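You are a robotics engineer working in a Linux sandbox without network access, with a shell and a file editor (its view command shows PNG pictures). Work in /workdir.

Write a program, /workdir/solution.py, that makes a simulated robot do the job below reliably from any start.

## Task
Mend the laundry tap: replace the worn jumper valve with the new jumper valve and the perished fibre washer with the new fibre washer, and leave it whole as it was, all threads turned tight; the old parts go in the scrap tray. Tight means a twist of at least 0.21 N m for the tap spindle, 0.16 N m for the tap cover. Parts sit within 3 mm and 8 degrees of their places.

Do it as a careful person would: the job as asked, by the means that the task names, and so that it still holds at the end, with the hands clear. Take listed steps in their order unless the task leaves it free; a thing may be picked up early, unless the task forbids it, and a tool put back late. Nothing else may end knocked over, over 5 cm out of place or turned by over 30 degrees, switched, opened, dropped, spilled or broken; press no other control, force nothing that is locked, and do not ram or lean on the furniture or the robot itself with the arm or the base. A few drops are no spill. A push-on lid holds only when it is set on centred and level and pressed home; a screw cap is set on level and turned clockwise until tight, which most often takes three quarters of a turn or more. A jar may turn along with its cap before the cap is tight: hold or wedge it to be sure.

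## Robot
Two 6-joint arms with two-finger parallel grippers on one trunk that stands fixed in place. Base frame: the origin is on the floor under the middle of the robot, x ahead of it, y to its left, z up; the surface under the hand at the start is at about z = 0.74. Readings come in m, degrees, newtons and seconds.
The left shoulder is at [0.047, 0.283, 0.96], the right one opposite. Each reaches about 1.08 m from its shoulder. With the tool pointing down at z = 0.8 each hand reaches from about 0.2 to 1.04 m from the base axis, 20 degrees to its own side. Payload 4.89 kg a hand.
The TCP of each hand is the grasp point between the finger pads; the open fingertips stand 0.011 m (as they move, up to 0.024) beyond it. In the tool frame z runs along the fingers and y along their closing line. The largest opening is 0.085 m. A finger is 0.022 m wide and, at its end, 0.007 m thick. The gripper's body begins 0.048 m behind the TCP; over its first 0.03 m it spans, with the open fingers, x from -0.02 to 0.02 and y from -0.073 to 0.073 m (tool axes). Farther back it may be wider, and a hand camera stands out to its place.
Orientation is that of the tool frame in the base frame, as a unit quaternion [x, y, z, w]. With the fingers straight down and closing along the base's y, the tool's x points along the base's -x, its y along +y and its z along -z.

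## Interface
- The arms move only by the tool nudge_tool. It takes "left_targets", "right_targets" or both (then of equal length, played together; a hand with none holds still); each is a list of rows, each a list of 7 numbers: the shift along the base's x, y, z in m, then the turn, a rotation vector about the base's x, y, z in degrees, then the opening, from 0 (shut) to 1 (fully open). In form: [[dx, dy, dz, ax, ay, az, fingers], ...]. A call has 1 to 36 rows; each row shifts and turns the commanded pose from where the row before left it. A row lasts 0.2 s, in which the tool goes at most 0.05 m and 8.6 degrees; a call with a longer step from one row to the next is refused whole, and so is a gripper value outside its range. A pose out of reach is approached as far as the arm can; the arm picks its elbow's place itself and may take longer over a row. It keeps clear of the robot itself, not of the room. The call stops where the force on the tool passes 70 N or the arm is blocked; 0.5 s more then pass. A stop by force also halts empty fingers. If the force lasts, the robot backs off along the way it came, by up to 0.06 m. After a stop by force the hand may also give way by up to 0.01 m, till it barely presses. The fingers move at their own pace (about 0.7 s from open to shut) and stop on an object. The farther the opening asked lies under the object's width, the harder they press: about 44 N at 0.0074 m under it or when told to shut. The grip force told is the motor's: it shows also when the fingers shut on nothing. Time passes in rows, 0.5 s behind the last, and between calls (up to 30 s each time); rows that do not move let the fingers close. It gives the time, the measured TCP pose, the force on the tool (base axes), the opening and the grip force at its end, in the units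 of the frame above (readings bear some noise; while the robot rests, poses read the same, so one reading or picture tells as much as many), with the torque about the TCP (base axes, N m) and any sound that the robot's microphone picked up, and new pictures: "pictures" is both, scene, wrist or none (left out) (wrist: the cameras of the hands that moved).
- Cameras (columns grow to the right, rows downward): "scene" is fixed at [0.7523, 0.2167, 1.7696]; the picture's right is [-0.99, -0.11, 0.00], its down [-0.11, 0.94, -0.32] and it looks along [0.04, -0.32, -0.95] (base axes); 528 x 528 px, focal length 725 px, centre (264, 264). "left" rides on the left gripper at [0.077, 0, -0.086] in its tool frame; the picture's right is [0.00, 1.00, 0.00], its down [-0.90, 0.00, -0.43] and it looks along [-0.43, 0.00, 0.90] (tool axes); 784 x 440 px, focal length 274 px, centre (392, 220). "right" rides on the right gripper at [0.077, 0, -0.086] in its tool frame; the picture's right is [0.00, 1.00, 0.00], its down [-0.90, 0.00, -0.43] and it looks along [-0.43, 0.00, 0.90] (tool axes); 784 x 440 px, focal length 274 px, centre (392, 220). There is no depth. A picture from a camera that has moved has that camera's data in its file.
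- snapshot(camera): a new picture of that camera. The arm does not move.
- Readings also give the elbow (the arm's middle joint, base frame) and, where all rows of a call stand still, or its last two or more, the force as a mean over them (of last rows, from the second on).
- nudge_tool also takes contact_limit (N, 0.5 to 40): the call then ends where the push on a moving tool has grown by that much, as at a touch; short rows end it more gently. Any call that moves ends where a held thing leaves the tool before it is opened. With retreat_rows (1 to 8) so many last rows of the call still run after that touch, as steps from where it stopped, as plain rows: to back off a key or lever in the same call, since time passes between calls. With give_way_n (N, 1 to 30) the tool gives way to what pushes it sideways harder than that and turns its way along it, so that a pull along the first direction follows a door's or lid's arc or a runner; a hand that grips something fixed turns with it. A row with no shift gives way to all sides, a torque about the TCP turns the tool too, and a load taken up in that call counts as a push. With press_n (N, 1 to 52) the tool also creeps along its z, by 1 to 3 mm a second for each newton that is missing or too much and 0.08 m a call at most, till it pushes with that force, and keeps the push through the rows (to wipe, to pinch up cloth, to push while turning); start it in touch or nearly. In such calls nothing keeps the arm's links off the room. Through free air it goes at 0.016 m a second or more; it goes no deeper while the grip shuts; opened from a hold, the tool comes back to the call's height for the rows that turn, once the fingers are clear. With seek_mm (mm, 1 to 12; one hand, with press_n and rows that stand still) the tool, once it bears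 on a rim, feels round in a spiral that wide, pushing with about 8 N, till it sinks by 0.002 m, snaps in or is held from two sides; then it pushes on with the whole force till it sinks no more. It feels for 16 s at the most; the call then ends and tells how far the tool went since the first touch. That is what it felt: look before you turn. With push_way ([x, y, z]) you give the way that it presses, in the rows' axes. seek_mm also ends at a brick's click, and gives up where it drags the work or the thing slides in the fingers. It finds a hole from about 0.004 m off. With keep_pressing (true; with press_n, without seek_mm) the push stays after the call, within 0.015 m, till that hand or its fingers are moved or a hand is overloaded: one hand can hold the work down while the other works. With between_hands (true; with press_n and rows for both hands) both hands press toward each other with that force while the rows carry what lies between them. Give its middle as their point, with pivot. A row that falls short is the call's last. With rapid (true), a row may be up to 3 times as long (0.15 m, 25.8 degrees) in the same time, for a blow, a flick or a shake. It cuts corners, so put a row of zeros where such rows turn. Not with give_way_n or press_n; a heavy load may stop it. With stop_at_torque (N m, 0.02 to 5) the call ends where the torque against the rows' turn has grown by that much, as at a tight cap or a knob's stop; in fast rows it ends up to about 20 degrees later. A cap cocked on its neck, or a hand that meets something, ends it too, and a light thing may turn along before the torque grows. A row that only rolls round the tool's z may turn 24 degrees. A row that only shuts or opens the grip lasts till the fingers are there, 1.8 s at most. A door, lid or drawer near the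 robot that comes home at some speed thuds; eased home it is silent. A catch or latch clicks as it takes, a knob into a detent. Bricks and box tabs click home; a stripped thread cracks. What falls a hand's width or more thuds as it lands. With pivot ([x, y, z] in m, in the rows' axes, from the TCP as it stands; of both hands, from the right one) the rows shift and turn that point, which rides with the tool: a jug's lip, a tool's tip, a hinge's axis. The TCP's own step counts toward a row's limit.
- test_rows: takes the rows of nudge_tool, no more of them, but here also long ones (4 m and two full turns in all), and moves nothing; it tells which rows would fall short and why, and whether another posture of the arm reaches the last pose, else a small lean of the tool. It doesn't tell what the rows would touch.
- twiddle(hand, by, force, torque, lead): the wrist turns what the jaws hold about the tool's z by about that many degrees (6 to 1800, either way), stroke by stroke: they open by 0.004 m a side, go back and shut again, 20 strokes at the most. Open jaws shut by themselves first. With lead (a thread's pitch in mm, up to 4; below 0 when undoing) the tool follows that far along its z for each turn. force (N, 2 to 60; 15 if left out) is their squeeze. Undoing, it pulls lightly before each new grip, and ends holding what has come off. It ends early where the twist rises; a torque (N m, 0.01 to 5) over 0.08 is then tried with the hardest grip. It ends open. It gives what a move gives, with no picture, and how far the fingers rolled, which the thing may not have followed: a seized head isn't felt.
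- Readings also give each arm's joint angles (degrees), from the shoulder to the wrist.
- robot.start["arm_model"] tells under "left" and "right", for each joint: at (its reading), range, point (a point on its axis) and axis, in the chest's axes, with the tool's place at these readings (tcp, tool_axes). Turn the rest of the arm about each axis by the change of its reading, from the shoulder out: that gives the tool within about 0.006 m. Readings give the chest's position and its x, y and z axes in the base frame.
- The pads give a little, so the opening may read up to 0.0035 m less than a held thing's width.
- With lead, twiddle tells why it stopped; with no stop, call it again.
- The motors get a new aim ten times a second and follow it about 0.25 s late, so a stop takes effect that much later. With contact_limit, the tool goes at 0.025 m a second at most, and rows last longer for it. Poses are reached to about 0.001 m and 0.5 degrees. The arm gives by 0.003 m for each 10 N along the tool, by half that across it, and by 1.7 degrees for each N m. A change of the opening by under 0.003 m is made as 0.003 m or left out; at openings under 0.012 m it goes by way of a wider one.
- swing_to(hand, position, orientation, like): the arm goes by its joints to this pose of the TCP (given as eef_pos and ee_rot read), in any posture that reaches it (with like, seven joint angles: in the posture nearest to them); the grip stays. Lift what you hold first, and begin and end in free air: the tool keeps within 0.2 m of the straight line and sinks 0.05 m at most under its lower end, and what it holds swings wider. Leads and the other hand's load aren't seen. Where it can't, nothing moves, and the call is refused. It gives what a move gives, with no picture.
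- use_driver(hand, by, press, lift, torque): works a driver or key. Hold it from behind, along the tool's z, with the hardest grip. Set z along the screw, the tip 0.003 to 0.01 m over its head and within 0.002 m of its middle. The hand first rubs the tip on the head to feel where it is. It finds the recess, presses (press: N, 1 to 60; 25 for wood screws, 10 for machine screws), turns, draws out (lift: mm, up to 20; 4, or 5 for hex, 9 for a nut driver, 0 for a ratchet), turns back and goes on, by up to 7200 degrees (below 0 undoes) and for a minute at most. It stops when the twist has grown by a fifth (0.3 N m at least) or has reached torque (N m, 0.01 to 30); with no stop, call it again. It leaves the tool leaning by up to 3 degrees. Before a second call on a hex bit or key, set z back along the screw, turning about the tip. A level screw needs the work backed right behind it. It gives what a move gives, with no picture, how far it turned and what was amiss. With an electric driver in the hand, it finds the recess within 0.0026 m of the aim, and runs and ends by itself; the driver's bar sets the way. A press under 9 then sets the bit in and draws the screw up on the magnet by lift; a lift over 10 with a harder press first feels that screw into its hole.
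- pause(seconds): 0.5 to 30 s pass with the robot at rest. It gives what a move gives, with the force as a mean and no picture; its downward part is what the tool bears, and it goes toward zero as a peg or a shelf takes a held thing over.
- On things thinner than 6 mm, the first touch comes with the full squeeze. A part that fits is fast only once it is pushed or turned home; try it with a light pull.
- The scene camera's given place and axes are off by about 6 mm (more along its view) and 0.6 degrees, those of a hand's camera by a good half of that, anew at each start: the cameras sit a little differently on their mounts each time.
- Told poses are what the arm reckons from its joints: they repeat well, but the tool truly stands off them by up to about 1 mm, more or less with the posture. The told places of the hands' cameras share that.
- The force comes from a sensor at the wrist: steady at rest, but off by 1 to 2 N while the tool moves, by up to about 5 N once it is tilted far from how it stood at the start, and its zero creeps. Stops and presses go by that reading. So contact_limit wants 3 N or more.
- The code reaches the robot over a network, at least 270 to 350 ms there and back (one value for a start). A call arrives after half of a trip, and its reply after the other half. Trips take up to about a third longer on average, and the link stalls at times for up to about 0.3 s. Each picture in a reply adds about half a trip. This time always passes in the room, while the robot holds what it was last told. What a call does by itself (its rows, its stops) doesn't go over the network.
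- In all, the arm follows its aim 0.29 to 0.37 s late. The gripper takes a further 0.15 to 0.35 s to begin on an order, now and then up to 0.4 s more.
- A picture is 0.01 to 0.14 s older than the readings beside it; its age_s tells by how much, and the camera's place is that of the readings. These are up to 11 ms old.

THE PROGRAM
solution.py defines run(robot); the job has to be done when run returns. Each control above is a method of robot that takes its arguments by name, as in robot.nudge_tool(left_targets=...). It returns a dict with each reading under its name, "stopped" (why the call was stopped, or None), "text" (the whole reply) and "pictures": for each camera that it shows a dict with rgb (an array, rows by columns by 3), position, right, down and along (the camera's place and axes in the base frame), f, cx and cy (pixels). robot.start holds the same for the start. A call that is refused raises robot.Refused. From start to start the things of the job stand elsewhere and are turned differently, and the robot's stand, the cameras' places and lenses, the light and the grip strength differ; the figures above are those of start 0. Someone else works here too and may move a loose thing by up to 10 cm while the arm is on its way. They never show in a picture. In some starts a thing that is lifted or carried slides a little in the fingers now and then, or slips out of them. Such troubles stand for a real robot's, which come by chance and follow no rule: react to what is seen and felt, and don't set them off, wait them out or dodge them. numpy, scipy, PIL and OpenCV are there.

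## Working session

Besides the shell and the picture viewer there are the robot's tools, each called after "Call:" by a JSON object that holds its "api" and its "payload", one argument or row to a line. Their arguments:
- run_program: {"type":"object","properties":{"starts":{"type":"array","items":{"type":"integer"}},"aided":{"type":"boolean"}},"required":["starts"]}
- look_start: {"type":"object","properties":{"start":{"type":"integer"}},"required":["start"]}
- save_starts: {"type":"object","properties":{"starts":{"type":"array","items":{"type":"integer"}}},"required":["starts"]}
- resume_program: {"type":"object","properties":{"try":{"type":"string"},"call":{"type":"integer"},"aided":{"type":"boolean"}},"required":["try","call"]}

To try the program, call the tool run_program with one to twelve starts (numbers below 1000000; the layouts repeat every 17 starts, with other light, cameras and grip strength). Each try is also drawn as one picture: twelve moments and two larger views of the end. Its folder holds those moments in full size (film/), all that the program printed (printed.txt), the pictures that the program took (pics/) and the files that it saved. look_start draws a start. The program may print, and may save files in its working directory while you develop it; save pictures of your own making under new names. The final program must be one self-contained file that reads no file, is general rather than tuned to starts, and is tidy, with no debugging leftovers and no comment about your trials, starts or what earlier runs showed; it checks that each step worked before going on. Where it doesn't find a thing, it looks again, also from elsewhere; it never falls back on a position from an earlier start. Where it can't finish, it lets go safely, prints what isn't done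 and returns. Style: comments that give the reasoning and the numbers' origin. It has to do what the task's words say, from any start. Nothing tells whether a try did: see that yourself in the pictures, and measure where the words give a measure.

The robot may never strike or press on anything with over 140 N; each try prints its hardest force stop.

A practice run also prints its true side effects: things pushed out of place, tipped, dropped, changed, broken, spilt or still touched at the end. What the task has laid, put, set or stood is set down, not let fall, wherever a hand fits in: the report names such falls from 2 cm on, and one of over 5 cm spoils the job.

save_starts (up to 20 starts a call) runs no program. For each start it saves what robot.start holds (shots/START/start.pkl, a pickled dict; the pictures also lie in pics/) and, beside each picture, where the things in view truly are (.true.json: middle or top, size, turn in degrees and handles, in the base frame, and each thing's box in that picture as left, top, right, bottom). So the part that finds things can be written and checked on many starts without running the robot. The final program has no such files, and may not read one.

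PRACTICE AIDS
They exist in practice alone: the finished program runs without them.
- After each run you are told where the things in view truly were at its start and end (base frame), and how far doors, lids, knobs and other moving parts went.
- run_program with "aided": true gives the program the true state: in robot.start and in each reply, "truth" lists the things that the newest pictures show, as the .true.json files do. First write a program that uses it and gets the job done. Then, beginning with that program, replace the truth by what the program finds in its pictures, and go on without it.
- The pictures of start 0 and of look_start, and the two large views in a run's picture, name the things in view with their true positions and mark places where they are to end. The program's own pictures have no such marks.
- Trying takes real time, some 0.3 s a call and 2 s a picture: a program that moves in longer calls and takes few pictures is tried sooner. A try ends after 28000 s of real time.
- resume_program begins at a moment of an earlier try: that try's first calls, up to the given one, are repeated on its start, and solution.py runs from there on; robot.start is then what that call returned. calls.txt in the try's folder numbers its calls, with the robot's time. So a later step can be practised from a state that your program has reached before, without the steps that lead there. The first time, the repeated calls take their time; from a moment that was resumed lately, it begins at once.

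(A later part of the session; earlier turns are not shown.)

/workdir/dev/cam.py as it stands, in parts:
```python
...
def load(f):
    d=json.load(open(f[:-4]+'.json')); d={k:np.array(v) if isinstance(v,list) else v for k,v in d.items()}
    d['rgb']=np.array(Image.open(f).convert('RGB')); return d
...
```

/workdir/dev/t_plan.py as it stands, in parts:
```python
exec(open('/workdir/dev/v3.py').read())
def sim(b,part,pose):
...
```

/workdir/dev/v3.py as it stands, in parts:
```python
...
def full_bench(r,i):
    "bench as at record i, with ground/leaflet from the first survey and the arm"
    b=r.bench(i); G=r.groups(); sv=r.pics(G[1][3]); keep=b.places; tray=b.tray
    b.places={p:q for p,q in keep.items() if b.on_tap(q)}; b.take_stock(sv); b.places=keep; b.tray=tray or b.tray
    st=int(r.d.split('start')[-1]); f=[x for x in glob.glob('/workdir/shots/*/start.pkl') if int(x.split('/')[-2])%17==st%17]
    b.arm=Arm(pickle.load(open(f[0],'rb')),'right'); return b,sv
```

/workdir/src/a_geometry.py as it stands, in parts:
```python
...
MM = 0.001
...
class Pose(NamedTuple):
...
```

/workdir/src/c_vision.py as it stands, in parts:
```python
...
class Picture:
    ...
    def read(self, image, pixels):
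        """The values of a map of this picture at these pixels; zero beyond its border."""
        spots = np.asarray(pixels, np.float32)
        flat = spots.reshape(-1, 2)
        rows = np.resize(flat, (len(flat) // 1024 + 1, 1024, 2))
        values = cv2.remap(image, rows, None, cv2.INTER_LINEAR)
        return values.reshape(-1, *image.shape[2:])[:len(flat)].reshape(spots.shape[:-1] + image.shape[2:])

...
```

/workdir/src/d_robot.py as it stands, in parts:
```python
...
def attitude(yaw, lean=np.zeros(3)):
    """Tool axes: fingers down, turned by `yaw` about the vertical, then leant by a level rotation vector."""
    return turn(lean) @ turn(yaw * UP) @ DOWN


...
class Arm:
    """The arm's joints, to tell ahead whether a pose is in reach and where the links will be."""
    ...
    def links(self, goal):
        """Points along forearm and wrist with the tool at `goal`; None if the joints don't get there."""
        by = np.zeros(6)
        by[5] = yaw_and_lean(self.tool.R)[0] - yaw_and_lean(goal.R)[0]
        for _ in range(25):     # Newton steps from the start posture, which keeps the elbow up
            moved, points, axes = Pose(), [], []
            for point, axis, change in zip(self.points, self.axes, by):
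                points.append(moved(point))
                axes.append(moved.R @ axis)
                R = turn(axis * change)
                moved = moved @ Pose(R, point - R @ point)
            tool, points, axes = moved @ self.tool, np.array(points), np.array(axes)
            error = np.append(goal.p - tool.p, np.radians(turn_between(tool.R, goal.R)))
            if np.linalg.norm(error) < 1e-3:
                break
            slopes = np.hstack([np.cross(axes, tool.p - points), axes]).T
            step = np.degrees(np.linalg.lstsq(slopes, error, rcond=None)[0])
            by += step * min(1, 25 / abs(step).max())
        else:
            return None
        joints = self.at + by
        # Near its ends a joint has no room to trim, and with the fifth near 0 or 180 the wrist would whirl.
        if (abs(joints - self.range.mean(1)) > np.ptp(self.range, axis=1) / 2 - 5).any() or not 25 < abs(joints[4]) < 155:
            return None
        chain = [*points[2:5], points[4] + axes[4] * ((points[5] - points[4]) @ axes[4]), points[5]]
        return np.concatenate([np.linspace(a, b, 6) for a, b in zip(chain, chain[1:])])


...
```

```bash
cd /workdir; f(){ grep -v "stroke\|follow" runs/034_start$1/log.txt | grep -A$2 "$3" | cut -c1-200; }; echo 255; f 255 36 "FORCED DROP ('tap spindle"; f 255 40 "===== fit fibre washer"; echo 258; f 258 75 "FORCED DROP ('jumper"
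```

```text
255
 373.8 FORCED DROP ('tap spindle', 'off') [-156.4 -31.2 202.7] yaw 0 F [-0.1 0.3 0.3] Tz -0.01 w 34.0
Setback: forced drop of tap spindle
 375.4 recover [-156.4 -31.2 202.7] yaw 0 F [-0.2 0.2 0.1] Tz -0.01 w 0.0
 379.6    feel False [-156.4 -31.1 232.5] yaw 0 F [-0.4 0.0 -0.6] Tz -0.01 w 11.9
 393.6    seen? False tap spindle [1587.44 0.07 6371.91 0.14] at [-0.5 -0.3 77.1] tilt 0 yaw 3 ERR [203.2 -16.4 97.1] true tilt 90
 393.6    seen? False tap spindle [1310.36 0.08 5753.06 0.45] at [-12.0 -3.8 75.1] tilt 56 yaw 53 ERR [218.0 -10.2 80.0] true tilt 90
 425.9 stock tray ('[0.592 -0.200 0.749]', 76) leaflet ('[0.906 -0.274 0.740]', -6) cpu 2.4
 425.9    seen? True tap spindle [934.26 0.31 2116.42 0.56] at [-174.2 -0.7 12.9] tilt 92 yaw -16 ERR [-0.1 -0.1 -2.4] true tilt 90
 440.8    seen? True tap spindle [1297.83 0.37 4861.19 0.79] at [-174.2 0.2 13.4] tilt 91 yaw -52 ERR [-0.7 -0.3 -1.0] true tilt 90
 440.8    seen? True tap spindle [1297.83 0.37 4861.19 0.79] at [-174.2 0.2 13.4] tilt 91 yaw -52 ERR [-0.7 -0.3 -1.0] true tilt 90
 440.8 found tap spindle at [-174.3 0.3 14.5] tilt 90 yaw 167 ERR [-0.9 -0.3 0.5] true tilt 90 cpu 19.8
 440.8 plan grip [-197.0 12.1 25.0] yaw -27 lean [-19 -37] pitch 48 open 49 place [-168.5 72.0 25.6] yaw 0 lean [0 48] tilt 0
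 451.5    still True brass tol 4 near 233 best 233
 459.3    feel False [-197.5 12.5 25.1] yaw -27 F [-1.5 1.7 -1.2] Tz -0.06 w 49.1
 462.3    closed [-196.8 11.9 25.3] yaw -28 F [-1.4 1.5 -0.8] Tz -0.05 w 32.7
 464.7    feel False [-196.3 11.7 49.5] yaw -28 F [-1.5 1.8 -2.8] Tz -0.10 w 32.7
 471.9    feel False [-170.3 68.7 177.3] yaw -1 F [-0.3 -2.3 0.4] Tz -0.26 w 32.7
Setback: the place for the tap spindle isn't as it was
 471.9 recover [-170.3 68.7 177.3] yaw -1 F [-0.3 -2.3 0.4] Tz -0.26 w 32.7
 478.9    feel True [-139.5 52.6 26.2] yaw -90 F [-0.4 2.7 0.2] Tz -0.11 w 32.7
 486.6    feel False [-140.1 -11.4 82.6] yaw -90 F [-0.6 3.1 -1.0] Tz -0.14 w 62.1
 501.2    seen? True tap spindle [1320.41 0.51 5708.65 0.91] at [-139.8 63.0 -0.1] tilt 0 yaw 90 ERR [-0.2 -0.1 -0.1] true tilt 0
 501.2    seen? True tap spindle [1320.41 0.51 5708.67 0.91] at [-139.8 63.0 -0.1] tilt 0 yaw 30 ERR [-0.2 -0.1 -0.1] true tilt 0
 501.2 found tap spindle at [-139.7 63.3 0.0] tilt 0 yaw 30 ERR [-0.2 -0.0 0.0] true tilt 0 cpu 4.3
 501.2 ===== scrap worn jumper valve
 515.5    seen? True worn jumper valve [446.51 0.40 1556.21 0.81] at [0.2 -0.8 65.8] tilt 0 yaw 3 ERR [-0.2 0.0 -0.3] true tilt 0
 515.5 found worn jumper valve at [0.2 -0.7 66.0] tilt 0 yaw -0 ERR [-0.2 0.0 -0.1] true tilt 0 cpu 0.5
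 525.5 tray [-226.9 -131.8 -0.0] 76 [-0.3 -0.1 -11.0]
 525.5 plan grip [0.2 -0.7 110.5] yaw -0 lean [0 0] pitch 0 open 22 place [-256.0 -124.8 48.5] yaw 0 lean [0 0] tilt 0
 530.5    still True verdigris tol 4 near 38 best 38
 533.6    feel False [0.2 -0.7 110.2] yaw 0 F [-0.5 0.0 0.2] Tz 0.00 w 21.9
 535.2    closed [0.2 -0.7 110.1] yaw 0 F [-0.5 0.0 0.4] Tz -0.01 w 6.5
 537.4    feel False [0.4 -0.9 132.6] yaw 0 F [-0.4 0.3 -0.6] Tz -0.03 w 6.5
 543.1    feel True [-255.6 -124.6 48.2] yaw 0 F [-0.1 0.0 0.9] Tz -0.01 w 6.5
 555.6    seen? True worn jumper valve [570.28 0.62 1612.91 0.83] at [-256.3 -124.7 3.2] tilt 0 yaw -1 ERR [-0.7 0.0 -0.9] true tilt 0
 555.6 found worn jumper valve at [-256.3 -124.6 4.0] tilt 0 yaw 0 ERR [-0.8 0.1 -0.1] true tilt 0 cpu 0.2
 564.5 tray [-226.8 -131.8 -0.0] 76 [-0.3 -0.1 -11.0]
 670.4 ===== fit fibre washer
 682.1    seen? True fibre washer [1094.59 0.68 3418.69 0.94] at [-265.1 50.0 9.7] tilt 1 yaw -1 ERR [-0.6 -0.3 0.2] true tilt 0
 682.1    seen? True fibre washer [1111.43 0.69 3419.51 0.95] at [-265.2 50.1 9.8] tilt 1 yaw -59 ERR [-0.6 -0.3 0.3] true tilt 0
 682.1 found fibre washer at [-265.1 50.0 10.0] tilt 0 yaw -0 ERR [-0.6 -0.3 0.5] true tilt 0 cpu 0.8
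 687.1    still True red tol 4 near 353 best 353
 689.5    feel False [-265.9 50.0 28.4] yaw 0 F [-0.4 -0.1 0.3] Tz -0.01 w 54.0
 694.9    closed [-265.3 49.7 27.9] yaw 0 F [-0.4 0.0 0.0] Tz 0.00 w 37.5
 697.3    feel False [-265.1 49.8 53.3] yaw 0 F [-0.4 -0.3 -0.5] Tz -0.03 w 37.5
 702.3    still True red tol 2 near 309 best 309
 702.3    still True None tol 4 near 740 best 740
 705.8    feel True [0.5 -0.2 100.8] yaw 0 F [-0.3 0.2 1.2] Tz -0.02 w 37.5
 712.8    sent {'press_n': 8, 'seek_mm': 3} it sank and bears again, or is held from two side [0.7 0.8 100.1] yaw -0 F [0.1 -1.7 1.3] Tz -0.02 w 37.5 ['the right tool went since the first touch: [0.00
 714.2    feel True [0.7 0.8 100.1] yaw -0 F [-0.2 -0.4 0.9] Tz -0.02 w 37.5
 727.0    seen? True fibre washer [1243.54 0.59 4653.83 0.88] at [1.7 0.6 81.3] tilt 5 yaw 3 ERR [-0.7 0.3 -1.2] true tilt 5
 727.0    seen? True fibre washer [1243.54 0.59 4653.83 0.88] at [1.7 0.6 81.3] tilt 5 yaw 3 ERR [-0.7 0.3 -1.2] true tilt 5
 727.0 found fibre washer at [1.7 0.6 81.3] tilt 5 yaw 3 ERR [-0.7 0.3 -1.2] true tilt 5 cpu 1.5
 727.0 plan grip [3.1 0.5 99.2] yaw -3 lean [0 5] pitch 0 open 54 place [-260.0 -18.0 22.5] yaw 0 lean [0 0] tilt 0
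 734.3    still True red tol 4 near 321 best 321
 736.8    feel False [3.9 0.8 99.0] yaw -3 F [0.0 -0.4 0.5] Tz -0.01 w 54.0
 742.1    closed [3.6 -0.1 98.6] yaw -3 F [-0.3 -0.7 0.8] Tz -0.03 w 37.3
 744.5    feel False [3.7 0.2 124.9] yaw -3 F [-0.6 -0.6 -0.3] Tz -0.01 w 37.3
 750.1    feel True [-260.2 -17.9 22.8] yaw 0 F [0.0 -0.1 1.4] Tz 0.00 w 37.3
 762.6    seen? True fibre washer [1050.88 0.73 3148.71 0.97] at [-260.4 -18.2 -0.3] tilt 1 yaw 8 ERR [0.1 0.5 0.2] true tilt 0
 762.6 found fibre washer at [-260.5 -18.1 -0.0] tilt 0 yaw 0 ERR [0.1 0.6 0.5] true tilt 0 cpu 0.2
 766.9    still True red tol 4 near 424 best 424
 769.0    feel False [-260.5 -17.9 23.5] yaw 0 F [-0.3 0.0 0.2] Tz 0.00 w 54.0
 771.5    closed [-260.4 -18.0 23.6] yaw 0 F [-0.3 -0.1 0.7] Tz 0.00 w 37.5
 773.9    feel False [-260.5 -17.9 48.2] yaw 0 F [-0.3 -0.2 -0.4] Tz -0.01 w 37.5
 781.0    still True red tol 2 near 279 best 279
 781.0    still True None tol 4 near 742 best 742
 784.5    feel True [0.6 -0.3 106.4] yaw -0 F [-0.8 0.0 1.2] Tz -0.01 w 37.5
 788.3    sent {'press_n': 8, 'seek_mm': 3} the force on the tool passed its limit at 96 N (t [-0.8 -0.5 108.2] yaw -0 F [0.2 -1.1 1.6] Tz 0.01 w 14.3 ['the right tool went since the first touch: [-0.
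 789.6    sent {'contact_limit': 4} the force on the tool changed by as much as was a [-0.6 -1.0 108.0] yaw -0 F [-0.3 0.3 1.4] Tz 0.00 w 6.5 ['stops so far: 1, the hardest at 96 N']
 789.6    feel True [-0.6 -1.0 108.0] yaw -0 F [-0.3 0.3 1.4] Tz 0.00 w 6.5
 797.3    sent {'press_n': 8, 'seek_mm': 3} it sank and bears again, or is held from two side [-0.9 1.6 108.2] yaw -0 F [0.0 -0.8 0.7] Tz -0.01 w 6.5 ['the right tool went since the first touch: [-0.0
 798.7    sent {'contact_limit': 4} the force on the tool changed by as much as was a [-0.9 1.5 108.3] yaw -0 F [-0.2 -0.2 1.0] Tz 0.00 w 6.5 ['stops so far: 1, the hardest at 96 N']
 798.7    feel True [-0.9 1.5 108.3] yaw -0 F [-0.2 -0.2 1.0] Tz 0.00 w 6.5
Setback: the fibre washer doesn't go into its place
 798.7 recover [-0.9 1.5 108.3] yaw -0 F [-0.2 -0.2 1.0] Tz 0.00 w 6.5
 800.3    sent {}  [-1.0 1.5 108.3] yaw -0 F [-0.3 -0.1 -0.1] Tz 0.00 w 18.9 ['stops so far: 1, the hardest at 96 N']
 802.9    sent {'contact_limit': 10}  [-1.5 1.8 137.9] yaw -0 F [-0.5 -0.1 -0.6] Tz 0.00 w 18.9 ['stops so far: 1, the hardest at 96 N']
258
 656.3 FORCED DROP ('jumper valve', 'on') [-137.6 -25.4 202.3] yaw -0 F [-0.2 -0.6 -0.5] Tz -0.02 w 10.8
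Setback: forced drop of jumper valve
 657.8 recover [-137.6 -25.4 202.3] yaw -0 F [-0.4 -0.4 -0.1] Tz -0.02 w 0.0
 661.6    feel False [-137.6 -25.3 231.7] yaw -0 F [0.0 -0.9 -0.4] Tz -0.04 w 12.0
 675.5    seen? False jumper valve [486.21 0.08 1104.00 0.00] at [-172.1 -31.6 1.9] tilt 9 yaw 0 ERR [-13.5 23.6 14.2] true tilt 101
 675.5    seen? False jumper valve [475.66 0.22 1077.87 0.52] at [-162.7 -48.2 -4.6] tilt 18 yaw 0 ERR [-1.2 9.5 7.1] true tilt 101
 698.1 stock tray ('[0.558 -0.198 0.750]', 0) leaflet ('[0.730 -0.332 0.741]', -2) cpu 2.3
 698.1    seen? True jumper valve [400.71 0.51 658.37 0.71] at [-163.4 -40.7 10.2] tilt 102 yaw 77 ERR [-0.5 -0.1 1.1] true tilt 101
 698.1    seen? False jumper valve [275.50 0.51 402.70 0.15] at [154.8 -23.3 17.2] tilt 142 yaw -180 ERR [321.9 33.7 -2.3] true tilt 101
 698.1    seen? False jumper valve [315.78 0.29 324.19 0.01] at [239.2 -118.6 4.2] tilt 54 yaw 158 ERR [383.0 -54.4 9.3] true tilt 101
 698.1    seen? False jumper valve [273.54 0.22 325.99 0.76] at [-401.7 86.7 9.8] tilt 76 yaw -23 ERR [-228.7 139.1 8.8] true tilt 101
 713.8    seen? True jumper valve [442.91 0.51 1169.92 0.69] at [-162.5 -40.7 8.6] tilt 102 yaw 132 ERR [0.6 -0.2 -0.3] true tilt 101
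 713.8    seen? True jumper valve [442.91 0.51 1169.92 0.69] at [-162.5 -40.7 8.6] tilt 102 yaw 132 ERR [0.6 -0.2 -0.3] true tilt 101
 713.8 found jumper valve at [-162.6 -40.7 9.7] tilt 101 yaw 113 ERR [0.5 -0.1 1.0] true tilt 101 cpu 9.7
 713.8 plan grip [-161.3 -57.9 27.7] yaw 110 lean [5 -14] pitch 102 open 15 place [-193.0 72.0 28.4] yaw 0 lean [-0 1] tilt 101
 731.0    still True brass tol 4 near 105 best 105
 736.1    feel True [-162.9 -58.2 33.5] yaw 111 F [-0.1 -0.1 -0.4] Tz -0.02 w 16.0
Setback: the fingers met something on the way to the jumper valve
 736.1 recover [-162.9 -58.2 33.5] yaw 111 F [-0.1 -0.1 -0.4] Tz -0.02 w 16.0
 740.2    feel False [-169.9 -60.8 62.3] yaw 111 F [-0.4 -0.7 -0.4] Tz -0.03 w 27.9
 753.6    seen? True jumper valve [446.60 0.52 1168.43 0.69] at [-164.0 -41.4 8.4] tilt 100 yaw 72 ERR [0.6 -0.6 -0.1] true tilt 101
 753.6 found jumper valve at [-164.0 -41.4 9.7] tilt 101 yaw 115 ERR [0.6 -0.6 1.0] true tilt 101 cpu 0.2
 753.6 plan grip [-163.1 -43.5 27.1] yaw 115 lean [-23 -11] pitch 126 open 15 place [-178.7 72.0 27.1] yaw 0 lean [0 25] tilt 101
 769.9    still True brass tol 4 near 104 best 104
 772.9    feel True [-164.3 -39.9 35.9] yaw 115 F [-1.0 0.3 1.3] Tz 0.04 w 16.4
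Setback: the fingers met something on the way to the jumper valve
 772.9 recover [-164.3 -39.9 35.9] yaw 115 F [-1.0 0.3 1.3] Tz 0.04 w 16.4
 776.7    feel False [-170.7 -28.5 63.2] yaw 115 F [0.1 -0.5 -0.1] Tz -0.02 w 28.9
 790.8    seen? False jumper valve [446.32 0.18 1172.61 0.35] at [-162.6 -41.4 9.4] tilt 103 yaw 118 ERR [3.9 1.7 0.1] true tilt 101
 790.8    seen? True jumper valve [441.70 0.49 1186.41 0.70] at [-170.3 -45.6 10.4] tilt 106 yaw 124 ERR [0.3 -0.3 0.1] true tilt 101
 790.8 found jumper valve at [-170.4 -45.1 9.7] tilt 101 yaw 123 ERR [0.2 -0.2 1.0] true tilt 101 cpu 1.4
 790.8 plan grip [-166.4 -62.0 28.4] yaw 120 lean [7 -13] pitch 102 open 22 place [-192.9 72.0 29.1] yaw 0 lean [-0 1] tilt 101
 808.6    still True brass tol 4 near 122 best 122
 811.4    feel False [-166.5 -61.7 28.9] yaw 120 F [-0.7 -0.3 -0.1] Tz -0.01 w 21.6
 812.9    closed [-166.6 -61.8 28.8] yaw 120 F [-0.5 -0.3 -0.2] Tz -0.01 w 6.0
 815.3    feel False [-166.3 -61.8 53.9] yaw 120 F [0.0 -0.3 -1.1] Tz -0.03 w 6.0
 821.6    feel True [-193.3 71.6 31.0] yaw 0 F [-0.2 -1.0 0.2] Tz -0.01 w 6.0
 834.1    seen? False jumper valve [497.71 0.22 1489.64 0.19] at [-176.8 72.3 8.1] tilt 100 yaw 55 ERR [-0.1 -5.9 -0.4] true tilt 101
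 834.1    seen? True jumper valve [501.54 0.54 1495.09 0.69] at [-176.7 76.5 8.8] tilt 102 yaw -9 ERR [0.1 -0.3 -0.2] true tilt 101
 834.1 found jumper valve at [-176.5 76.6 9.7] tilt 101 yaw -4 ERR [0.2 -0.4 1.0] true tilt 101 cpu 1.2
 834.1 plan grip [-204.7 78.7 27.0] yaw -4 lean [-2 -29] pitch 72 open 22 place [-196.5 -0.5 30.3] yaw 135 lean [-42 -42] tilt 12
 842.0    still True brass tol 4 near 124 best 124
 848.1    feel False [-204.3 78.3 26.4] yaw -4 F [-0.3 -1.0 -0.3] Tz 0.04 w 22.7
 852.0    closed [-204.6 78.3 26.5] yaw -5 F [-0.2 -0.4 -0.2] Tz -0.01 w 6.4
 854.4    feel False [-204.6 78.3 51.3] yaw -5 F [-0.4 -0.4 -0.8] Tz -0.01 w 6.4
 861.6    feel True [-196.5 -0.8 30.6] yaw 135 F [0.1 0.0 0.5] Tz 0.03 w 6.0
 875.0    seen? True jumper valve [546.92 0.45 1434.08 0.79] at [-185.1 -12.0 0.2] tilt 9 yaw -48 ERR [0.9 -1.5 0.6] true tilt 0
 875.0    seen? True jumper valve [553.17 0.63 1430.26 0.83] at [-184.2 -12.9 -0.3] tilt 1 yaw -3 ERR [-0.1 -0.1 0.2] true tilt 0
 875.0 found jumper valve at [-184.4 -12.8 -0.0] tilt 0 yaw -0 ERR [-0.2 -0.1 0.6] true tilt 0 cpu 1.4
 880.3    still True brass tol 4 near 141 best 141
 883.3    feel False [-184.9 -13.0 44.7] yaw -0 F [0.2 -0.4 0.1] Tz 0.02 w 22.4
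 886.2    closed [-184.1 -12.6 43.9] yaw 0 F [0.4 -0.6 0.1] Tz 0.01 w 6.4
 888.5    feel False [-184.0 -12.5 69.5] yaw 0 F [-0.4 -0.8 0.2] Tz -0.03 w 6.4
 892.7    still True None tol 4 near 899 best 899
 896.2    feel True [0.4 -0.1 109.9] yaw 0 F [-0.3 -0.6 1.2] Tz 0.01 w 6.4
 908.4    seen? True jumper valve [424.44 0.53 1418.13 0.82] at [0.1 0.4 66.0] tilt 0 yaw -3 ERR [0.3 0.0 0.6] true tilt 0
 908.4    seen? True jumper valve [412.80 0.54 1417.36 0.83] at [0.1 0.4 66.0] tilt 0 yaw 5 ERR [0.3 0.0 0.6] true tilt 0
 908.4 found jumper valve at [0.1 0.4 66.0] tilt 0 yaw 0 ERR [0.3 0.1 0.6] true tilt 0 cpu 2.1
 908.4 ===== fit fibre washer
 920.2    seen? True fibre washer [1064.20 0.71 3172.07 0.95] at [-264.7 50.2 9.2] tilt 0 yaw -56 ERR [0.5 -0.1 0.4] true tilt 0
 920.2    seen? True fibre washer [1070.28 0.72 3171.53 0.95] at [-264.6 50.2 9.2] tilt 0 yaw 59 ERR [0.5 -0.1 0.4] true tilt 0
 920.2 found fibre washer at [-264.6 50.2 10.0] tilt 0 yaw 0 ERR [0.6 -0.1 1.2] true tilt 0 cpu 0.8
 925.1    still True red tol 4 near 324 best 324
 928.7    feel False [-264.4 50.4 27.7] yaw -0 F [-0.5 -0.5 0.4] Tz 0.02 w 54.0
 930.5    closed [-264.4 50.4 27.8] yaw -0 F [-0.5 -0.5 0.3] Tz 0.02 w 37.6
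 932.9    feel False [-264.3 50.7 53.4] yaw -0 F [-0.1 -0.5 -0.1] Tz -0.03 w 37.6
 939.9    still True red tol 2 near 314 best 314
 939.9    still True None tol 4 near 757 best 757
 943.5    feel True [-0.4 -0.3 100.1] yaw 0 F [0.4 -0.7 0.3] Tz 0.04 w 37.6
 949.9    sent {'press_n': 8, 'seek_mm': 3} it sank and bears again, or is held from two side [1.2 0.6 98.5] yaw 0 F [-1.1 -1.2 0.1] Tz 0.00 w 37.6 ['the right tool went since the first touch: [0.0015
 951.1    feel True [1.2 0.6 98.5] yaw 0 F [-0.9 -0.7 0.0] Tz 0.01 w 37.6
 962.9    seen? True fibre washer [1149.08 0.67 4240.89 0.87] at [0.7 0.4 80.2] tilt 0 yaw 3 ERR [-0.1 0.1 0.4] true tilt 0
 962.9    seen? True fibre washer [1149.08 0.67 4240.89 0.87] at [0.7 0.4 80.2] tilt 0 yaw 3 ERR [-0.1 0.1 0.4] true tilt 0
 962.9 found fibre washer at [0.7 0.4 80.7] tilt 0 yaw 0 ERR [-0.1 0.1 0.9] true tilt 0 cpu 1.6
 962.9 ===== fit tap spindle
 973.3    seen? True tap spindle [1267.99 0.61 5273.31 0.92] at [-118.5 -47.8 0.1] tilt 0 yaw 151 ERR [0.8 -0.1 0.8] true tilt 0
```

```bash
cd /workdir; f(){ grep -v "stroke" runs/034_start$1/log.txt | grep -A$2 "$3" | cut -c1-230; }; f 258 42 "===== fit tap spindle"; grep -n " 46[0-9]\.\| 47[0-9]\." runs/034_start255/calls.txt | cut -c1-260;  f 255 32 "798.7 recover"
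```

```text
 962.9 ===== fit tap spindle
 973.3    seen? True tap spindle [1267.99 0.61 5273.31 0.92] at [-118.5 -47.8 0.1] tilt 0 yaw 151 ERR [0.8 -0.1 0.8] true tilt 0
 973.3 found tap spindle at [-118.4 -47.8 0.0] tilt 0 yaw 151 ERR [0.8 -0.1 0.7] true tilt 0 cpu 0.3
 982.4    follow [0.2 0.1] 0.2 0.46
 982.4    seen? True jumper valve [422.19 0.46 1440.11 0.80] at [0.2 0.1 66.3] tilt 0 yaw -3 ERR [0.4 -0.3 0.9] true tilt 0
 982.4 found jumper valve at [0.2 0.1 66.0] tilt 0 yaw -0 ERR [0.4 -0.3 0.6] true tilt 0 cpu 0.6
 987.1    still True brass tol 4 near 221 best 221
 992.0    feel False [-118.1 -48.1 35.9] yaw 1 F [-0.2 -0.9 0.1] Tz 0.01 w 45.2
 994.1    closed [-118.1 -48.1 35.8] yaw 1 F [-0.5 -0.3 0.7] Tz 0.00 w 28.9
 996.4    feel False [-118.4 -48.3 61.2] yaw 1 F [-0.1 -0.4 -1.1] Tz -0.03 w 28.9
1001.7    still True brass tol 2 near 270 best 270
1001.7    still True None tol 4 near 648 best 648
1005.1    feel True [0.0 0.2 120.5] yaw 150 F [-1.0 -0.8 0.2] Tz 0.03 w 28.3
1009.7    sent {'press_n': 8, 'seek_mm': 3} it sank and bears again, or is held from two side [0.0 0.2 120.5] yaw 150 F [0.8 0.3 0.3] Tz 0.00 w 28.3 ['the right tool went since the first touch: [-0.0001, 0.0, 0.0]']
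1011.1    feel True [0.0 0.2 120.5] yaw 150 F [-0.1 -0.4 0.8] Tz 0.01 w 28.3
1028.7    sent {'press_n': 8, 'seek_mm': 3}  [-0.1 0.5 119.8] yaw 151 F [-14.8 -6.7 6.7] Tz -0.04 w 28.3 ['the right tool went since the first touch: [0.0, 0.0003, -0.0007]']
1030.0    feel True [-0.1 0.5 119.7] yaw 151 F [-1.3 -1.2 1.0] Tz 0.00 w 28.3
Setback: the tap spindle doesn't go into its place
1030.0 recover [-0.1 0.5 119.7] yaw 151 F [-1.3 -1.2 1.0] Tz 0.00 w 28.3
1035.9    feel True [-49.1 -114.3 40.9] yaw 0 F [0.2 -0.8 0.0] Tz -0.01 w 28.3
1043.4    feel False [-50.2 -113.9 136.6] yaw 0 F [-0.3 -0.6 -0.5] Tz -0.02 w 57.2
1057.3    seen? True tap spindle [1265.50 0.61 5264.68 0.87] at [-49.0 -113.9 0.0] tilt 0 yaw 150 ERR [0.2 -0.1 0.7] true tilt 0
1057.3 found tap spindle at [-49.0 -113.8 0.0] tilt 0 yaw 150 ERR [0.2 -0.1 0.7] true tilt 0 cpu 0.3
1066.5    follow [-0.6 -1.2] -0.1 0.23
1088.6 spot_tap ('[0.8119 -0.1200 0.7497]', -0.2) cpu 1.5
1088.6 TAP MOVED [-8.3 -1.7 -0.0] -0.4
1088.6 stock tray ('[0.559 -0.199 0.750]', 0) leaflet ('[0.738 -0.334 0.741]', -2) cpu 2.6
1101.7    follow [0.8 -0.3] 0.3 0.47
1101.7    seen? True jumper valve [403.25 0.49 1496.67 0.86] at [1.9 -0.7 66.2] tilt 0 yaw 4 ERR [0.6 0.2 0.8] true tilt 0
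1101.7    seen? True jumper valve [407.31 0.50 1512.60 0.86] at [1.9 -0.7 66.3] tilt 0 yaw 2 ERR [0.6 0.2 0.8] true tilt 0
1101.7 found jumper valve at [1.8 -0.8 66.0] tilt 0 yaw 0 ERR [0.6 0.2 0.6] true tilt 0 cpu 7.1
1107.9    still True brass tol 4 near 226 best 226
1116.2    feel False [-40.8 -112.0 35.5] yaw 0 F [-0.2 -0.5 0.1] Tz 0.01 w 45.2
1118.6    closed [-40.8 -112.0 35.5] yaw 0 F [0.0 -0.8 0.3] Tz 0.00 w 28.3
1120.9    feel False [-40.8 -111.9 60.9] yaw 0 F [-0.2 -0.4 -1.8] Tz -0.04 w 28.3
1125.0    still True brass tol 2 near 277 best 277
1125.0    still True None tol 4 near 671 best 671
1128.4    feel True [0.5 -0.4 118.9] yaw 150 F [0.3 -0.6 0.4] Tz -0.01 w 28.3
1134.0    closed [0.1 -0.1 116.9] yaw 150 F [-0.1 -1.3 -0.4] Tz -0.02 w 28.9
1147.4    closed [0.2 0.2 115.4] yaw 150 F [0.1 -0.3 0.1] Tz -0.03 w 28.9
1159.8    closed [0.2 0.3 114.7] yaw 150 F [0.0 -0.7 -0.4] Tz -0.02 w 28.9
1172.0    closed [-0.2 0.2 113.4] yaw 150 F [1.0 1.4 0.2] Tz -0.01 w 28.3
1185.4    closed [0.0 0.0 112.7] yaw 149 F [1.8 1.6 -0.1] Tz -0.03 w 28.3
232:232 460.5 s nudge_tool
233:233 462.3 s nudge_tool
234:234 464.7 s nudge_tool
235:235 469.5 s nudge_tool
236:236 471.9 s nudge_tool
237:237 477.0 s nudge_tool
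238:238 478.9 s nudge_tool
 798.7 recover [-0.9 1.5 108.3] yaw -0 F [-0.2 -0.2 1.0] Tz 0.00 w 6.5
 800.3    sent {}  [-1.0 1.5 108.3] yaw -0 F [-0.3 -0.1 -0.1] Tz 0.00 w 18.9 ['stops so far: 1, the hardest at 96 N']
 802.9    sent {'contact_limit': 10}  [-1.5 1.8 137.9] yaw -0 F [-0.5 -0.1 -0.6] Tz 0.00 w 18.9 ['stops so far: 1, the hardest at 96 N']
 802.9    feel False [-1.5 1.8 137.9] yaw -0 F [-0.5 -0.1 -0.6] Tz 0.00 w 18.9
 804.5    sent {}  [-1.0 1.6 202.7] yaw -0 F [-0.1 0.4 -0.5] Tz -0.02 w 18.9 ['stops so far: 1, the hardest at 96 N']
 812.2    sent {}  [-251.5 -0.3 109.8] yaw -120 F [-0.5 -0.4 0.2] Tz 0.01 w 85.3 ['stops so far: 1, the hardest at 96 N']
 815.1    sent {}  [-280.4 -17.9 110.3] yaw -0 F [0.1 0.0 -0.2] Tz 0.00 w 85.3 ['stops so far: 1, the hardest at 96 N']
 818.0    sent {}  [-250.1 -36.7 110.1] yaw 120 F [-0.6 0.4 0.0] Tz -0.01 w 85.3 ['stops so far: 1, the hardest at 96 N']
 818.0    seen? False fibre washer [1051.73 0.01 3134.68 0.00] at [-261.2 -18.0 -0.4] tilt 6 yaw 0 ERR [-261.5 -18.4 -80.9] true tilt 0
 818.0    seen? False fibre washer [754.26 0.02 1404.17 0.00] at [-248.8 -35.5 14.0] tilt 78 yaw 57 ERR [-248.4 -34.6 -67.7] true tilt 0
 822.8    sent {}  [-320.0 -49.5 212.9] yaw -45 F [0.2 -0.1 -0.4] Tz -0.01 w 85.3 ['stops so far: 1, the hardest at 96 N']
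 825.1    sent {}  [-219.9 -120.3 212.9] yaw -45 F [-0.6 0.2 0.0] Tz -0.02 w 85.3 ['stops so far: 1, the hardest at 96 N']
 827.5    sent {}  [-140.2 10.6 212.6] yaw -45 F [-0.5 -0.5 0.0] Tz -0.02 w 85.3 ['stops so far: 1, the hardest at 96 N']
 830.9    sent {}  [-40.4 -119.9 213.7] yaw -45 F [-0.5 0.3 -0.4] Tz -0.01 w 85.3 ['stops so far: 1, the hardest at 96 N']
 834.3    sent {}  [-29.6 19.0 212.6] yaw -45 F [-0.3 -0.1 -0.7] Tz -0.02 w 85.3 ['stops so far: 1, the hardest at 96 N']
 836.7    sent {}  [19.8 -59.9 212.7] yaw -45 F [-0.6 0.2 0.0] Tz 0.01 w 85.3 ['stops so far: 1, the hardest at 96 N']
 839.6    sent {}  [-19.7 -59.7 213.2] yaw 55 F [-0.3 -0.1 -0.1] Tz -0.01 w 85.3 ['stops so far: 1, the hardest at 96 N']
 842.3    sent {}  [-200.2 -60.5 213.0] yaw 55 F [0.3 -0.1 -0.2] Tz -0.01 w 85.3 ['stops so far: 1, the hardest at 96 N']
 842.3 stock tray ('[0.592 -0.199 0.749]', 76) leaflet ('[0.908 -0.274 0.740]', -6) cpu 2.2
 842.3    seen? True fibre washer [1079.82 0.60 2676.82 0.93] at [0.3 0.4 80.1] tilt 1 yaw 180 ERR [-0.1 0.1 -0.4] true tilt 0
 842.3    seen? True fibre washer [1082.18 0.60 2678.95 0.93] at [0.2 0.4 80.2] tilt 2 yaw 1 ERR [-0.2 0.1 -0.3] true tilt 0
 850.6    sent {}  [10.1 -17.2 142.0] yaw 120 F [-0.1 -0.1 0.7] Tz 0.01 w 85.3 ['stops so far: 1, the hardest at 96 N']
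 853.5    sent {}  [-19.6 0.8 141.5] yaw 0 F [0.0 -0.3 -0.4] Tz 0.00 w 85.3 ['stops so far: 1, the hardest at 96 N']
 856.3    sent {}  [10.2 17.5 142.0] yaw -120 F [-0.7 -0.1 -0.1] Tz 0.00 w 85.3 ['stops so far: 1, the hardest at 96 N']
 856.3    follow [-0.1 0.1] 0.4 0.43
 856.3    seen? True fibre washer [1195.76 0.62 4530.10 0.87] at [0.0 0.8 80.2] tilt 1 yaw 5 ERR [-0.4 0.4 -0.3] true tilt 0
 856.3    seen? True fibre washer [1198.64 0.62 4524.14 0.87] at [0.0 0.8 80.2] tilt 1 yaw 1 ERR [-0.4 0.4 -0.3] true tilt 0
 856.3 found fibre washer at [0.0 0.8 80.7] tilt 0 yaw -0 ERR [-0.4 0.4 0.2] true tilt 0 cpu 7.3
 856.3 plan grip [0.0 0.8 98.7] yaw -0 lean [0 0] pitch 0 open 54 place [-215.0 -36.0 22.5] yaw 0 lean [0 0] tilt 0
 861.8    sent {}  [-0.1 0.6 115.7] yaw 0 F [-0.3 -0.1 0.6] Tz 0.01 w 54.3 ['stops so far: 1, the hardest at 96 N']
 861.8    still True red tol 4 near 292 best 292
 864.4    sent {'contact_limit': 4}  [0.2 0.5 98.5] yaw 0 F [-0.1 -0.2 0.2] Tz 0.00 w 54.3 ['stops so far: 1, the hardest at 96 N']
 864.4    feel False [0.2 0.5 98.5] yaw 0 F [-0.1 -0.2 0.2] Tz 0.00 w 54.3
```

```bash
cd /workdir; cat > /tmp/t15.py <<'EOF'
import re,glob
for f in sorted(glob.glob('runs/03[0-4]*/log.txt')):
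    L=open(f).read().split('=====')
    for blk in L:
        if blk.startswith(' fit fibre washer'):
            out=[]
            for l in blk.split('\n'):
                m=re.search(r'(closed|feel True|sent).*?\[(\S+) (\S+) (\S+)\] yaw',l)
                if m:
                    if m[1]=='closed': z0=float(m[4]); out.append('| grip %.1f'%z0)
                    else: out.append('%s (%s %s) %+.1f'%(m[1][:4],m[2],m[3],float(m[4])-z0-70.7))
                m=re.search(r'found fibre washer at \[(.*?)\] tilt (\d+).*ERR \[(.*?)\] true tilt (\d+)',l)
                if m and float(m[1].split()[2])>50: out.append('-> tilt %s true %s'%(m[2],m[4]))
            print(f[5:-8],*out)
EOF
python /tmp/t15.py | cut -c1-220
```

```text
030_start17 | grip 28.8 feel (-0.2 -0.1) +1.7 sent (0.2 -0.1) +0.1 feel (0.2 -0.1) +0.1 -> tilt 0 true 0
030_start20 | grip 28.8 feel (-0.1 0.2) -1.7 sent (1.0 0.8) -2.9 feel (1.0 0.9) -2.9 -> tilt 0 true 0
030_start21 | grip 28.5 feel (-0.1 -0.1) +0.5 sent (0.1 1.0) +0.3 feel (0.3 0.7) +0.3 -> tilt 0 true 0
030_start22 | grip 28.4 feel (-0.2 0.4) +0.2 sent (-0.2 1.1) -0.1 feel (-0.1 1.1) -0.1 -> tilt 0 true 0
030_start23 | grip 28.5 feel (-0.2 -0.4) +0.4 sent (-0.0 0.9) +0.3 feel (-0.0 0.9) +0.3 -> tilt 0 true 0
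030_start24 | grip 27.7 feel (0.6 0.2) +0.3 sent (0.7 0.7) -1.7 feel (0.7 0.7) -1.7 -> tilt 0 true 0
030_start32 | grip 28.1 feel (0.5 0.4) +0.4 sent (-0.1 -0.9) -0.2 feel (-0.1 -0.9) -0.2 -> tilt 0 true 0
032_start205 | grip 27.9 feel (-0.2 0.1) +1.6 sent (0.9 1.1) +0.2 feel (0.9 1.1) +0.2 -> tilt 0 true 0
032_start206 | grip 27.8 feel (0.3 0.1) +0.0 sent (-0.8 0.0) -0.1 feel (-0.8 0.1) -0.1 -> tilt 0 true 0
032_start212 | grip 28.9 feel (-0.1 -1.0) +2.1 sent (3.6 0.2) +1.3 feel (3.4 0.3) +1.3 -> tilt 5 true 6 | grip 99.9 feel (-188.1 63.4) -148.0
032_start214 | grip 28.4 feel (-0.4 -0.1) +0.5 sent (0.3 0.8) -0.5 feel (0.5 0.7) -0.6 -> tilt 0 true 0
032_start216 | grip 27.2 feel (-0.6 -0.5) +2.2 sent (-0.1 0.7) +0.0 feel (-0.1 0.6) +0.0 -> tilt 0 true 0
032_start218 | grip 28.1 feel (-0.2 -0.5) -1.7 sent (0.4 1.0) -2.1 feel (0.4 1.0) -2.1 -> tilt 0 true 0
032_start219 | grip 28.8 feel (0.3 0.1) +2.2 sent (-1.2 0.2) -0.1 feel (-1.3 0.3) -0.1 -> tilt 0 true 0
032_start220 | grip 28.5 feel (0.1 -0.2) +2.0 sent (-1.3 0.0) -0.3 feel (-1.3 0.0) -0.3 -> tilt 0 true 0
032_start230 | grip 27.5 feel (0.2 0.1) +0.4 sent (0.1 0.8) -0.1 feel (0.2 0.7) -0.1 -> tilt 0 true 0
033_start240 | grip 27.8 sent (-188.1 35.6) +104.3 | grip 23.1 feel (0.0 -0.0) +10.2 sent (-1.3 -0.0) +10.2 feel (-1.2 -0.0) +10.2 -> tilt 0 true 0
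033_start241 | grip 27.6 feel (-0.9 -0.3) -0.4 sent (0.6 1.1) -1.7 -> tilt 0 true 0
033_start242 | grip 28.6 feel (-0.6 -0.2) +1.5 sent (0.7 0.3) -0.4 feel (0.6 0.3) -0.4 -> tilt 0 true 0
033_start243 | grip 28.1 feel (0.3 -0.1) +0.3 sent (-0.3 -0.5) +0.2 feel (-0.4 -0.4) +0.2 -> tilt 0 true 0
033_start244 | grip 28.6 feel (0.5 0.6) +2.3 sent (0.6 0.5) -0.3 feel (0.5 0.5) -0.3 -> tilt 0 true 0
033_start248 | grip 27.6 feel (-0.1 0.2) +0.4 sent (-1.2 0.4) +0.3 feel (-1.2 0.4) +0.3 -> tilt 0 true 0
033_start249 | grip 28.5 feel (0.1 0.5) -1.7 sent (-1.0 -0.5) -2.0 feel (-1.1 -0.6) -2.0 -> tilt 0 true 0
033_start250 | grip 27.8 feel (0.0 0.6) +0.0 sent (-0.7 -0.1) +0.1 feel (-0.7 -0.1) +0.1 -> tilt 0 true 0
033_start251 | grip 28.0 feel (-0.1 0.2) +0.2 sent (-0.5 -0.5) +0.3 feel (-0.3 -0.7) +0.3 -> tilt 0 true 0
034_start253 | grip 28.3 feel (0.3 0.4) -0.1 sent (0.4 0.7) -0.4 feel (0.3 0.7) -0.4 -> tilt 0 true 0
034_start254 | grip 28.1 feel (-0.5 0.3) +0.1 sent (0.6 0.7) -0.2 feel (0.6 0.7) -0.2 -> tilt 0 true 0
034_start255 | grip 27.9 feel (0.5 -0.2) +2.2 sent (0.7 0.8) +1.5 feel (0.7 0.8) +1.5 -> tilt 5 true 5 | grip 98.6 feel (-260.2 -17.9) -146.5 | grip 23.6 feel (0.6 -0.3) +12.1 sent (-0.8 -0.5) +13.9 sent (-0.6 -1.0) +13.
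034_start256 | grip 28.2 feel (0.1 -0.1) +0.6 sent (0.9 0.2) -0.3 feel (0.9 0.2) -0.3 -> tilt 0 true 0
034_start257 | grip 27.9 feel (-0.4 0.2) +1.2 sent (0.2 -0.2) -0.3 feel (0.1 -0.2) -0.3 -> tilt 0 true 0
034_start258 | grip 27.8 feel (-0.4 -0.3) +1.6 sent (1.2 0.6) +0.0 feel (1.2 0.6) +0.0 -> tilt 0 true 0
034_start259 | grip 27.6 sent (-103.1 19.7) +105.1 | grip 33.0 feel (-275.8 -17.4) -77.2 | grip 23.1 feel (0.6 0.2) +11.9 sent (0.4 0.4) +9.7 feel (0.3 0.4) +9.7 -> tilt 0 true 180
034_start260 | grip 28.3 feel (0.2 0.2) +0.1 sent (1.1 0.3) -0.3 feel (1.0 0.4) -0.3 -> tilt 0 true 0
034_start261 | grip 27.9 sent (-1.4 -0.6) -2.4 -> tilt 0 true 0
034_start262 | grip 27.9 feel (0.0 0.1) +1.2 sent (-1.1 -0.4) -0.0 feel (-1.0 -0.4) -0.0 -> tilt 0 true 0
034_start263 | grip 27.5 feel (0.1 -0.2) +1.7 sent (0.3 -0.1) +0.0 feel (0.3 -0.1) +0.0 -> tilt 0 true 0
```

```bash
cd /workdir; cat > /tmp/t16.py <<'EOF'
import re,glob,sys
name,home=sys.argv[1],float(sys.argv[2])
for f in sorted(glob.glob('runs/03[0-9]*/log.txt')):
    L=open(f).read().split('=====')
    for blk in L:
        if blk.startswith(' fit '+name):
            out=[]; z0=0
            for l in blk.split('\n'):
                m=re.search(r'(closed|feel True|sent \{.press|tight).*?\[(\S+) (\S+) (\S+)\] yaw (\S+) F \[(.*?)\].* w (\S+)',l)
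                if m:
                    on=abs(float(m[2]))<8 and abs(float(m[3]))<8
                    if m[1]=='closed' and not on: z0=float(m[4]); out=out+['| grip %.1f w%s'%(z0,m[7])]; n=0
                    elif on and m[1]!='closed': out.append('%s %+.1f'%(m[1][:4],float(m[4])-z0-home)+(' F[%s]'%m[6] if 'sent' in m[1] else ''))
            print(f[5:-8],*out)
EOF
python /tmp/t16.py "tap spindle" 81 | cut -c1-200;  python /tmp/t16.py "tap cover" 72 | cut -c1-200
```

```text
030_start17 | grip 35.1 w28.5 | grip 35.3 w28.5 feel +0.0 tigh -5.0
030_start20 | grip 35.9 w28.3 feel -0.2 tigh -7.8
030_start21 | grip 36.0 w28.5 feel +0.3 tigh -6.2
030_start22 | grip 35.2 w28.8 feel +0.2 tigh -5.9
030_start23 | grip 34.9 w28.3 feel +0.2 tigh -4.1
030_start24 | grip 36.1 w28.3 feel -0.1 tigh -5.7
030_start32 | grip 35.5 w28.3 feel +0.0 tigh -7.1
032_start205 | grip 35.7 w28.4 feel +0.1 tigh -5.9
032_start206 | grip 35.7 w28.4 feel -0.2 tigh -6.9
032_start214 | grip 35.4 w28.4 feel +0.0 tigh -6.8
032_start216 | grip 35.3 w28.3 feel +2.9 sent +2.7 F[-1.1 -0.7 4.1] feel +2.7 sent +2.6 F[1.0 0.8 0.8] feel +2.6 tigh -6.4
032_start218 | grip 34.7 w28.5 | grip 35.3 w28.5 feel -0.1 tigh -6.1
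032_start219 | grip 35.1 w28.4 feel +0.0 tigh -5.9
032_start220 | grip 35.9 w28.4 feel -0.1 tigh -4.7
032_start230 | grip 35.5 w28.4 feel -0.2 tigh -6.0
033_start240 | grip 35.9 w28.4 feel +0.1 tigh -7.6
033_start241 | grip 35.2 w28.4 feel -0.2 tigh -5.1
033_start242 | grip 35.8 w28.4 feel +0.0 tigh -6.9
033_start243 | grip 35.6 w28.4 feel +0.1 tigh -6.8
033_start244 | grip 35.1 w28.4 feel -0.2 tigh -4.6
033_start248 | grip 35.4 w28.4 | grip 51.2 w28.4 | grip 24.7 w32.8 | grip 35.4 w28.4 feel +0.0 tigh -5.0
033_start249 | grip 34.7 w28.4 feel +0.1 tigh -5.5
033_start250 | grip 35.9 w28.5 feel -0.2 tigh -5.4
033_start251 | grip 35.2 w28.4 feel +0.1 tigh -3.4
034_start253 | grip 35.7 w28.4 feel -0.2 tigh -6.5
034_start254 | grip 35.4 w28.5 feel -0.1 tigh -5.5
034_start255 | grip 35.6 w28.4 feel +0.1 tigh -6.0
034_start256 | grip 35.4 w28.5 feel -0.3 tigh -6.8
034_start257 | grip 35.4 w28.4 | grip 35.7 w28.4 feel +0.1 tigh -6.6
034_start258 | grip 35.8 w28.9 feel +3.7 sent +3.7 F[0.8 0.3 0.3] feel +3.7 sent +3.0 F[-14.8 -6.7 6.7] feel +2.9 | grip 35.5 w28.3 feel +2.4 tigh -4.8
034_start259 | grip 36.1 w28.5 feel -0.4 tigh -5.6
034_start260 | grip 35.6 w28.4 | grip 26.4 w32.8 | grip 35.7 w28.4 feel -0.3 tigh -5.9
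034_start261 | grip 36.0 w28.3 feel +0.3 tigh -6.1
034_start262 | grip 36.3 w28.3 feel -0.2 tigh -6.9
034_start263 | grip 35.2 w28.5 feel +0.1 tigh -6.7
030_start17 | grip 34.7 w52.0 feel +0.5 tigh -5.5
030_start20 | grip 34.8 w52.0 feel +0.4 tigh -5.2
030_start21 | grip 35.3 w52.0 feel +0.4 tigh -5.9
030_start22 | grip 35.0 w52.0 feel +0.3 tigh -5.8
030_start23 | grip 35.5 w50.8 | grip 35.7 w50.8 feel +0.5 tigh -4.8
030_start24 | grip 34.3 w52.0 feel +0.3 tigh -4.3
030_start32 | grip 35.3 w52.1 feel +0.2 tigh -6.2
032_start205 | grip 35.4 w51.9 feel +0.7 tigh -5.8
032_start206 | grip 34.3 w51.5 feel +0.4 tigh -4.1
032_start214 | grip 34.8 w52.0 feel +0.2 tigh -5.7
032_start216 | grip 35.1 w52.1 feel +4.8 sent +0.0 F[-0.9 -1.6 1.5] feel +0.0 tigh -4.7
032_start218 | grip 35.6 w51.8 feel +11.9 sent +0.1 F[-0.6 1.7 0.6] feel +0.1 tigh -5.9
032_start219 | grip 35.1 w51.9 feel +0.4 tigh -5.5
032_start220 | grip 34.8 w52.0 feel +0.5 tigh -5.6
032_start230 | grip 35.4 w51.9 feel +0.5 tigh -6.2
033_start240 | grip 34.9 w52.1 feel +0.4 tigh -6.4
033_start241 | grip 34.8 w52.1 feel +0.8 tigh -6.6
033_start242 | grip 34.7 w51.2 feel +0.5 tigh -4.6
033_start243 | grip 34.5 w52.0 feel +0.4 tigh -5.4
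033_start244 | grip 34.6 w52.0 feel +0.4 tigh -4.3
033_start248 | grip 35.2 w52.0 feel +0.2 tigh -5.5
033_start249 | grip 35.0 w52.0 | grip 34.4 w51.6 feel +0.2 tigh -3.9
033_start250 | grip 35.5 w51.9 | grip 35.8 w51.9 feel +0.5 tigh -4.5
033_start251 | grip 35.2 w52.0 feel -0.1 tigh -4.4
034_start253 | grip 34.7 w52.0 feel +0.3 tigh -5.1
034_start254 | grip 35.0 w51.8 feel +0.3 tigh -6.0
034_start255 | grip 34.9 w52.1 feel +0.4 tigh -3.6
034_start256 | grip 35.2 w51.8 feel +0.3 tigh -4.2
034_start257 | grip 35.0 w52.0 feel +0.3 tigh -5.2
034_start258 | grip 36.1 w51.6 feel +0.4 tigh -6.0
034_start259 | grip 35.5 w51.8 feel +0.0 tigh -4.3
034_start260 | grip 35.2 w52.0 feel +0.2 tigh -4.4
034_start261 | grip 35.0 w52.1 | grip 35.2 w52.1 feel +0.6 tigh -4.3
034_start262 | grip 35.3 w52.2 | grip 57.6 w51.4 feel -21.9 tigh -29.4
034_start263 | grip 34.8 w52.1 feel +0.1 tigh -5.5
```

```bash
cd /workdir; cat > /tmp/t17.py <<'EOF'
exec(open('/workdir/dev/v3.py').read())
import inspect
src=open('/workdir/src/d_robot.py').read().replace("        joints = self.at + by\n","        joints = self.at + by; print(joints)\n"); exec(src)
st=pickle.load(open([x for x in glob.glob('/workdir/shots/*/start.pkl') if int(x.split('/')[-2])%17==0][0],'rb'))
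a=Arm(st,'right'); print(a.range.T); tap=np.array([0.82,-0.068,0.749])
for p,yaw,lean in (((-196,12,49),-27,(-19,-37)),((-196,12,203),-27,(-19,-37)),((-168.5,72,203),0,(0,48)),((-168.5,72,120),0,(0,48)),((-168.5,72,37),0,(0,48))):
    L=a.links(Pose(attitude(yaw,np.array([*lean,0.])),tap+np.array(p)*MM)); print('   ',L is not None and L[[0,6,12,18,-1]].round(2).tolist())
EOF
python /tmp/t17.py
```

```text
[[-170.  -95.    2.  -66. -170. -175.]
 [ 170.  112.  164.  273.  170.  175.]]
[ 33.36  43.15 104.48 171.22 125.31  52.76]
    [[0.3, -0.25, 1.27], [0.47, -0.14, 0.94], [0.4, -0.03, 0.94], [0.48, 0.02, 0.98], [0.54, -0.01, 0.9]]
[ 33.36  27.23 101.44 152.26 125.31  52.76]
    [[0.22, -0.31, 1.34], [0.47, -0.14, 1.09], [0.4, -0.03, 1.09], [0.48, 0.02, 1.13], [0.54, -0.01, 1.06]]
    False
[20.06 74.69 10.78 39.26 75.24 13.73]
    [[0.44, -0.27, 1.07], [0.81, -0.14, 1.1], [0.77, -0.02, 1.1], [0.83, 0.0, 1.03], [0.76, 0.0, 0.96]]
[20.06 75.24 21.81 50.84 75.24 13.73]
    [[0.44, -0.27, 1.07], [0.81, -0.14, 1.02], [0.77, -0.02, 1.02], [0.83, 0.0, 0.95], [0.76, 0.0, 0.88]]
```

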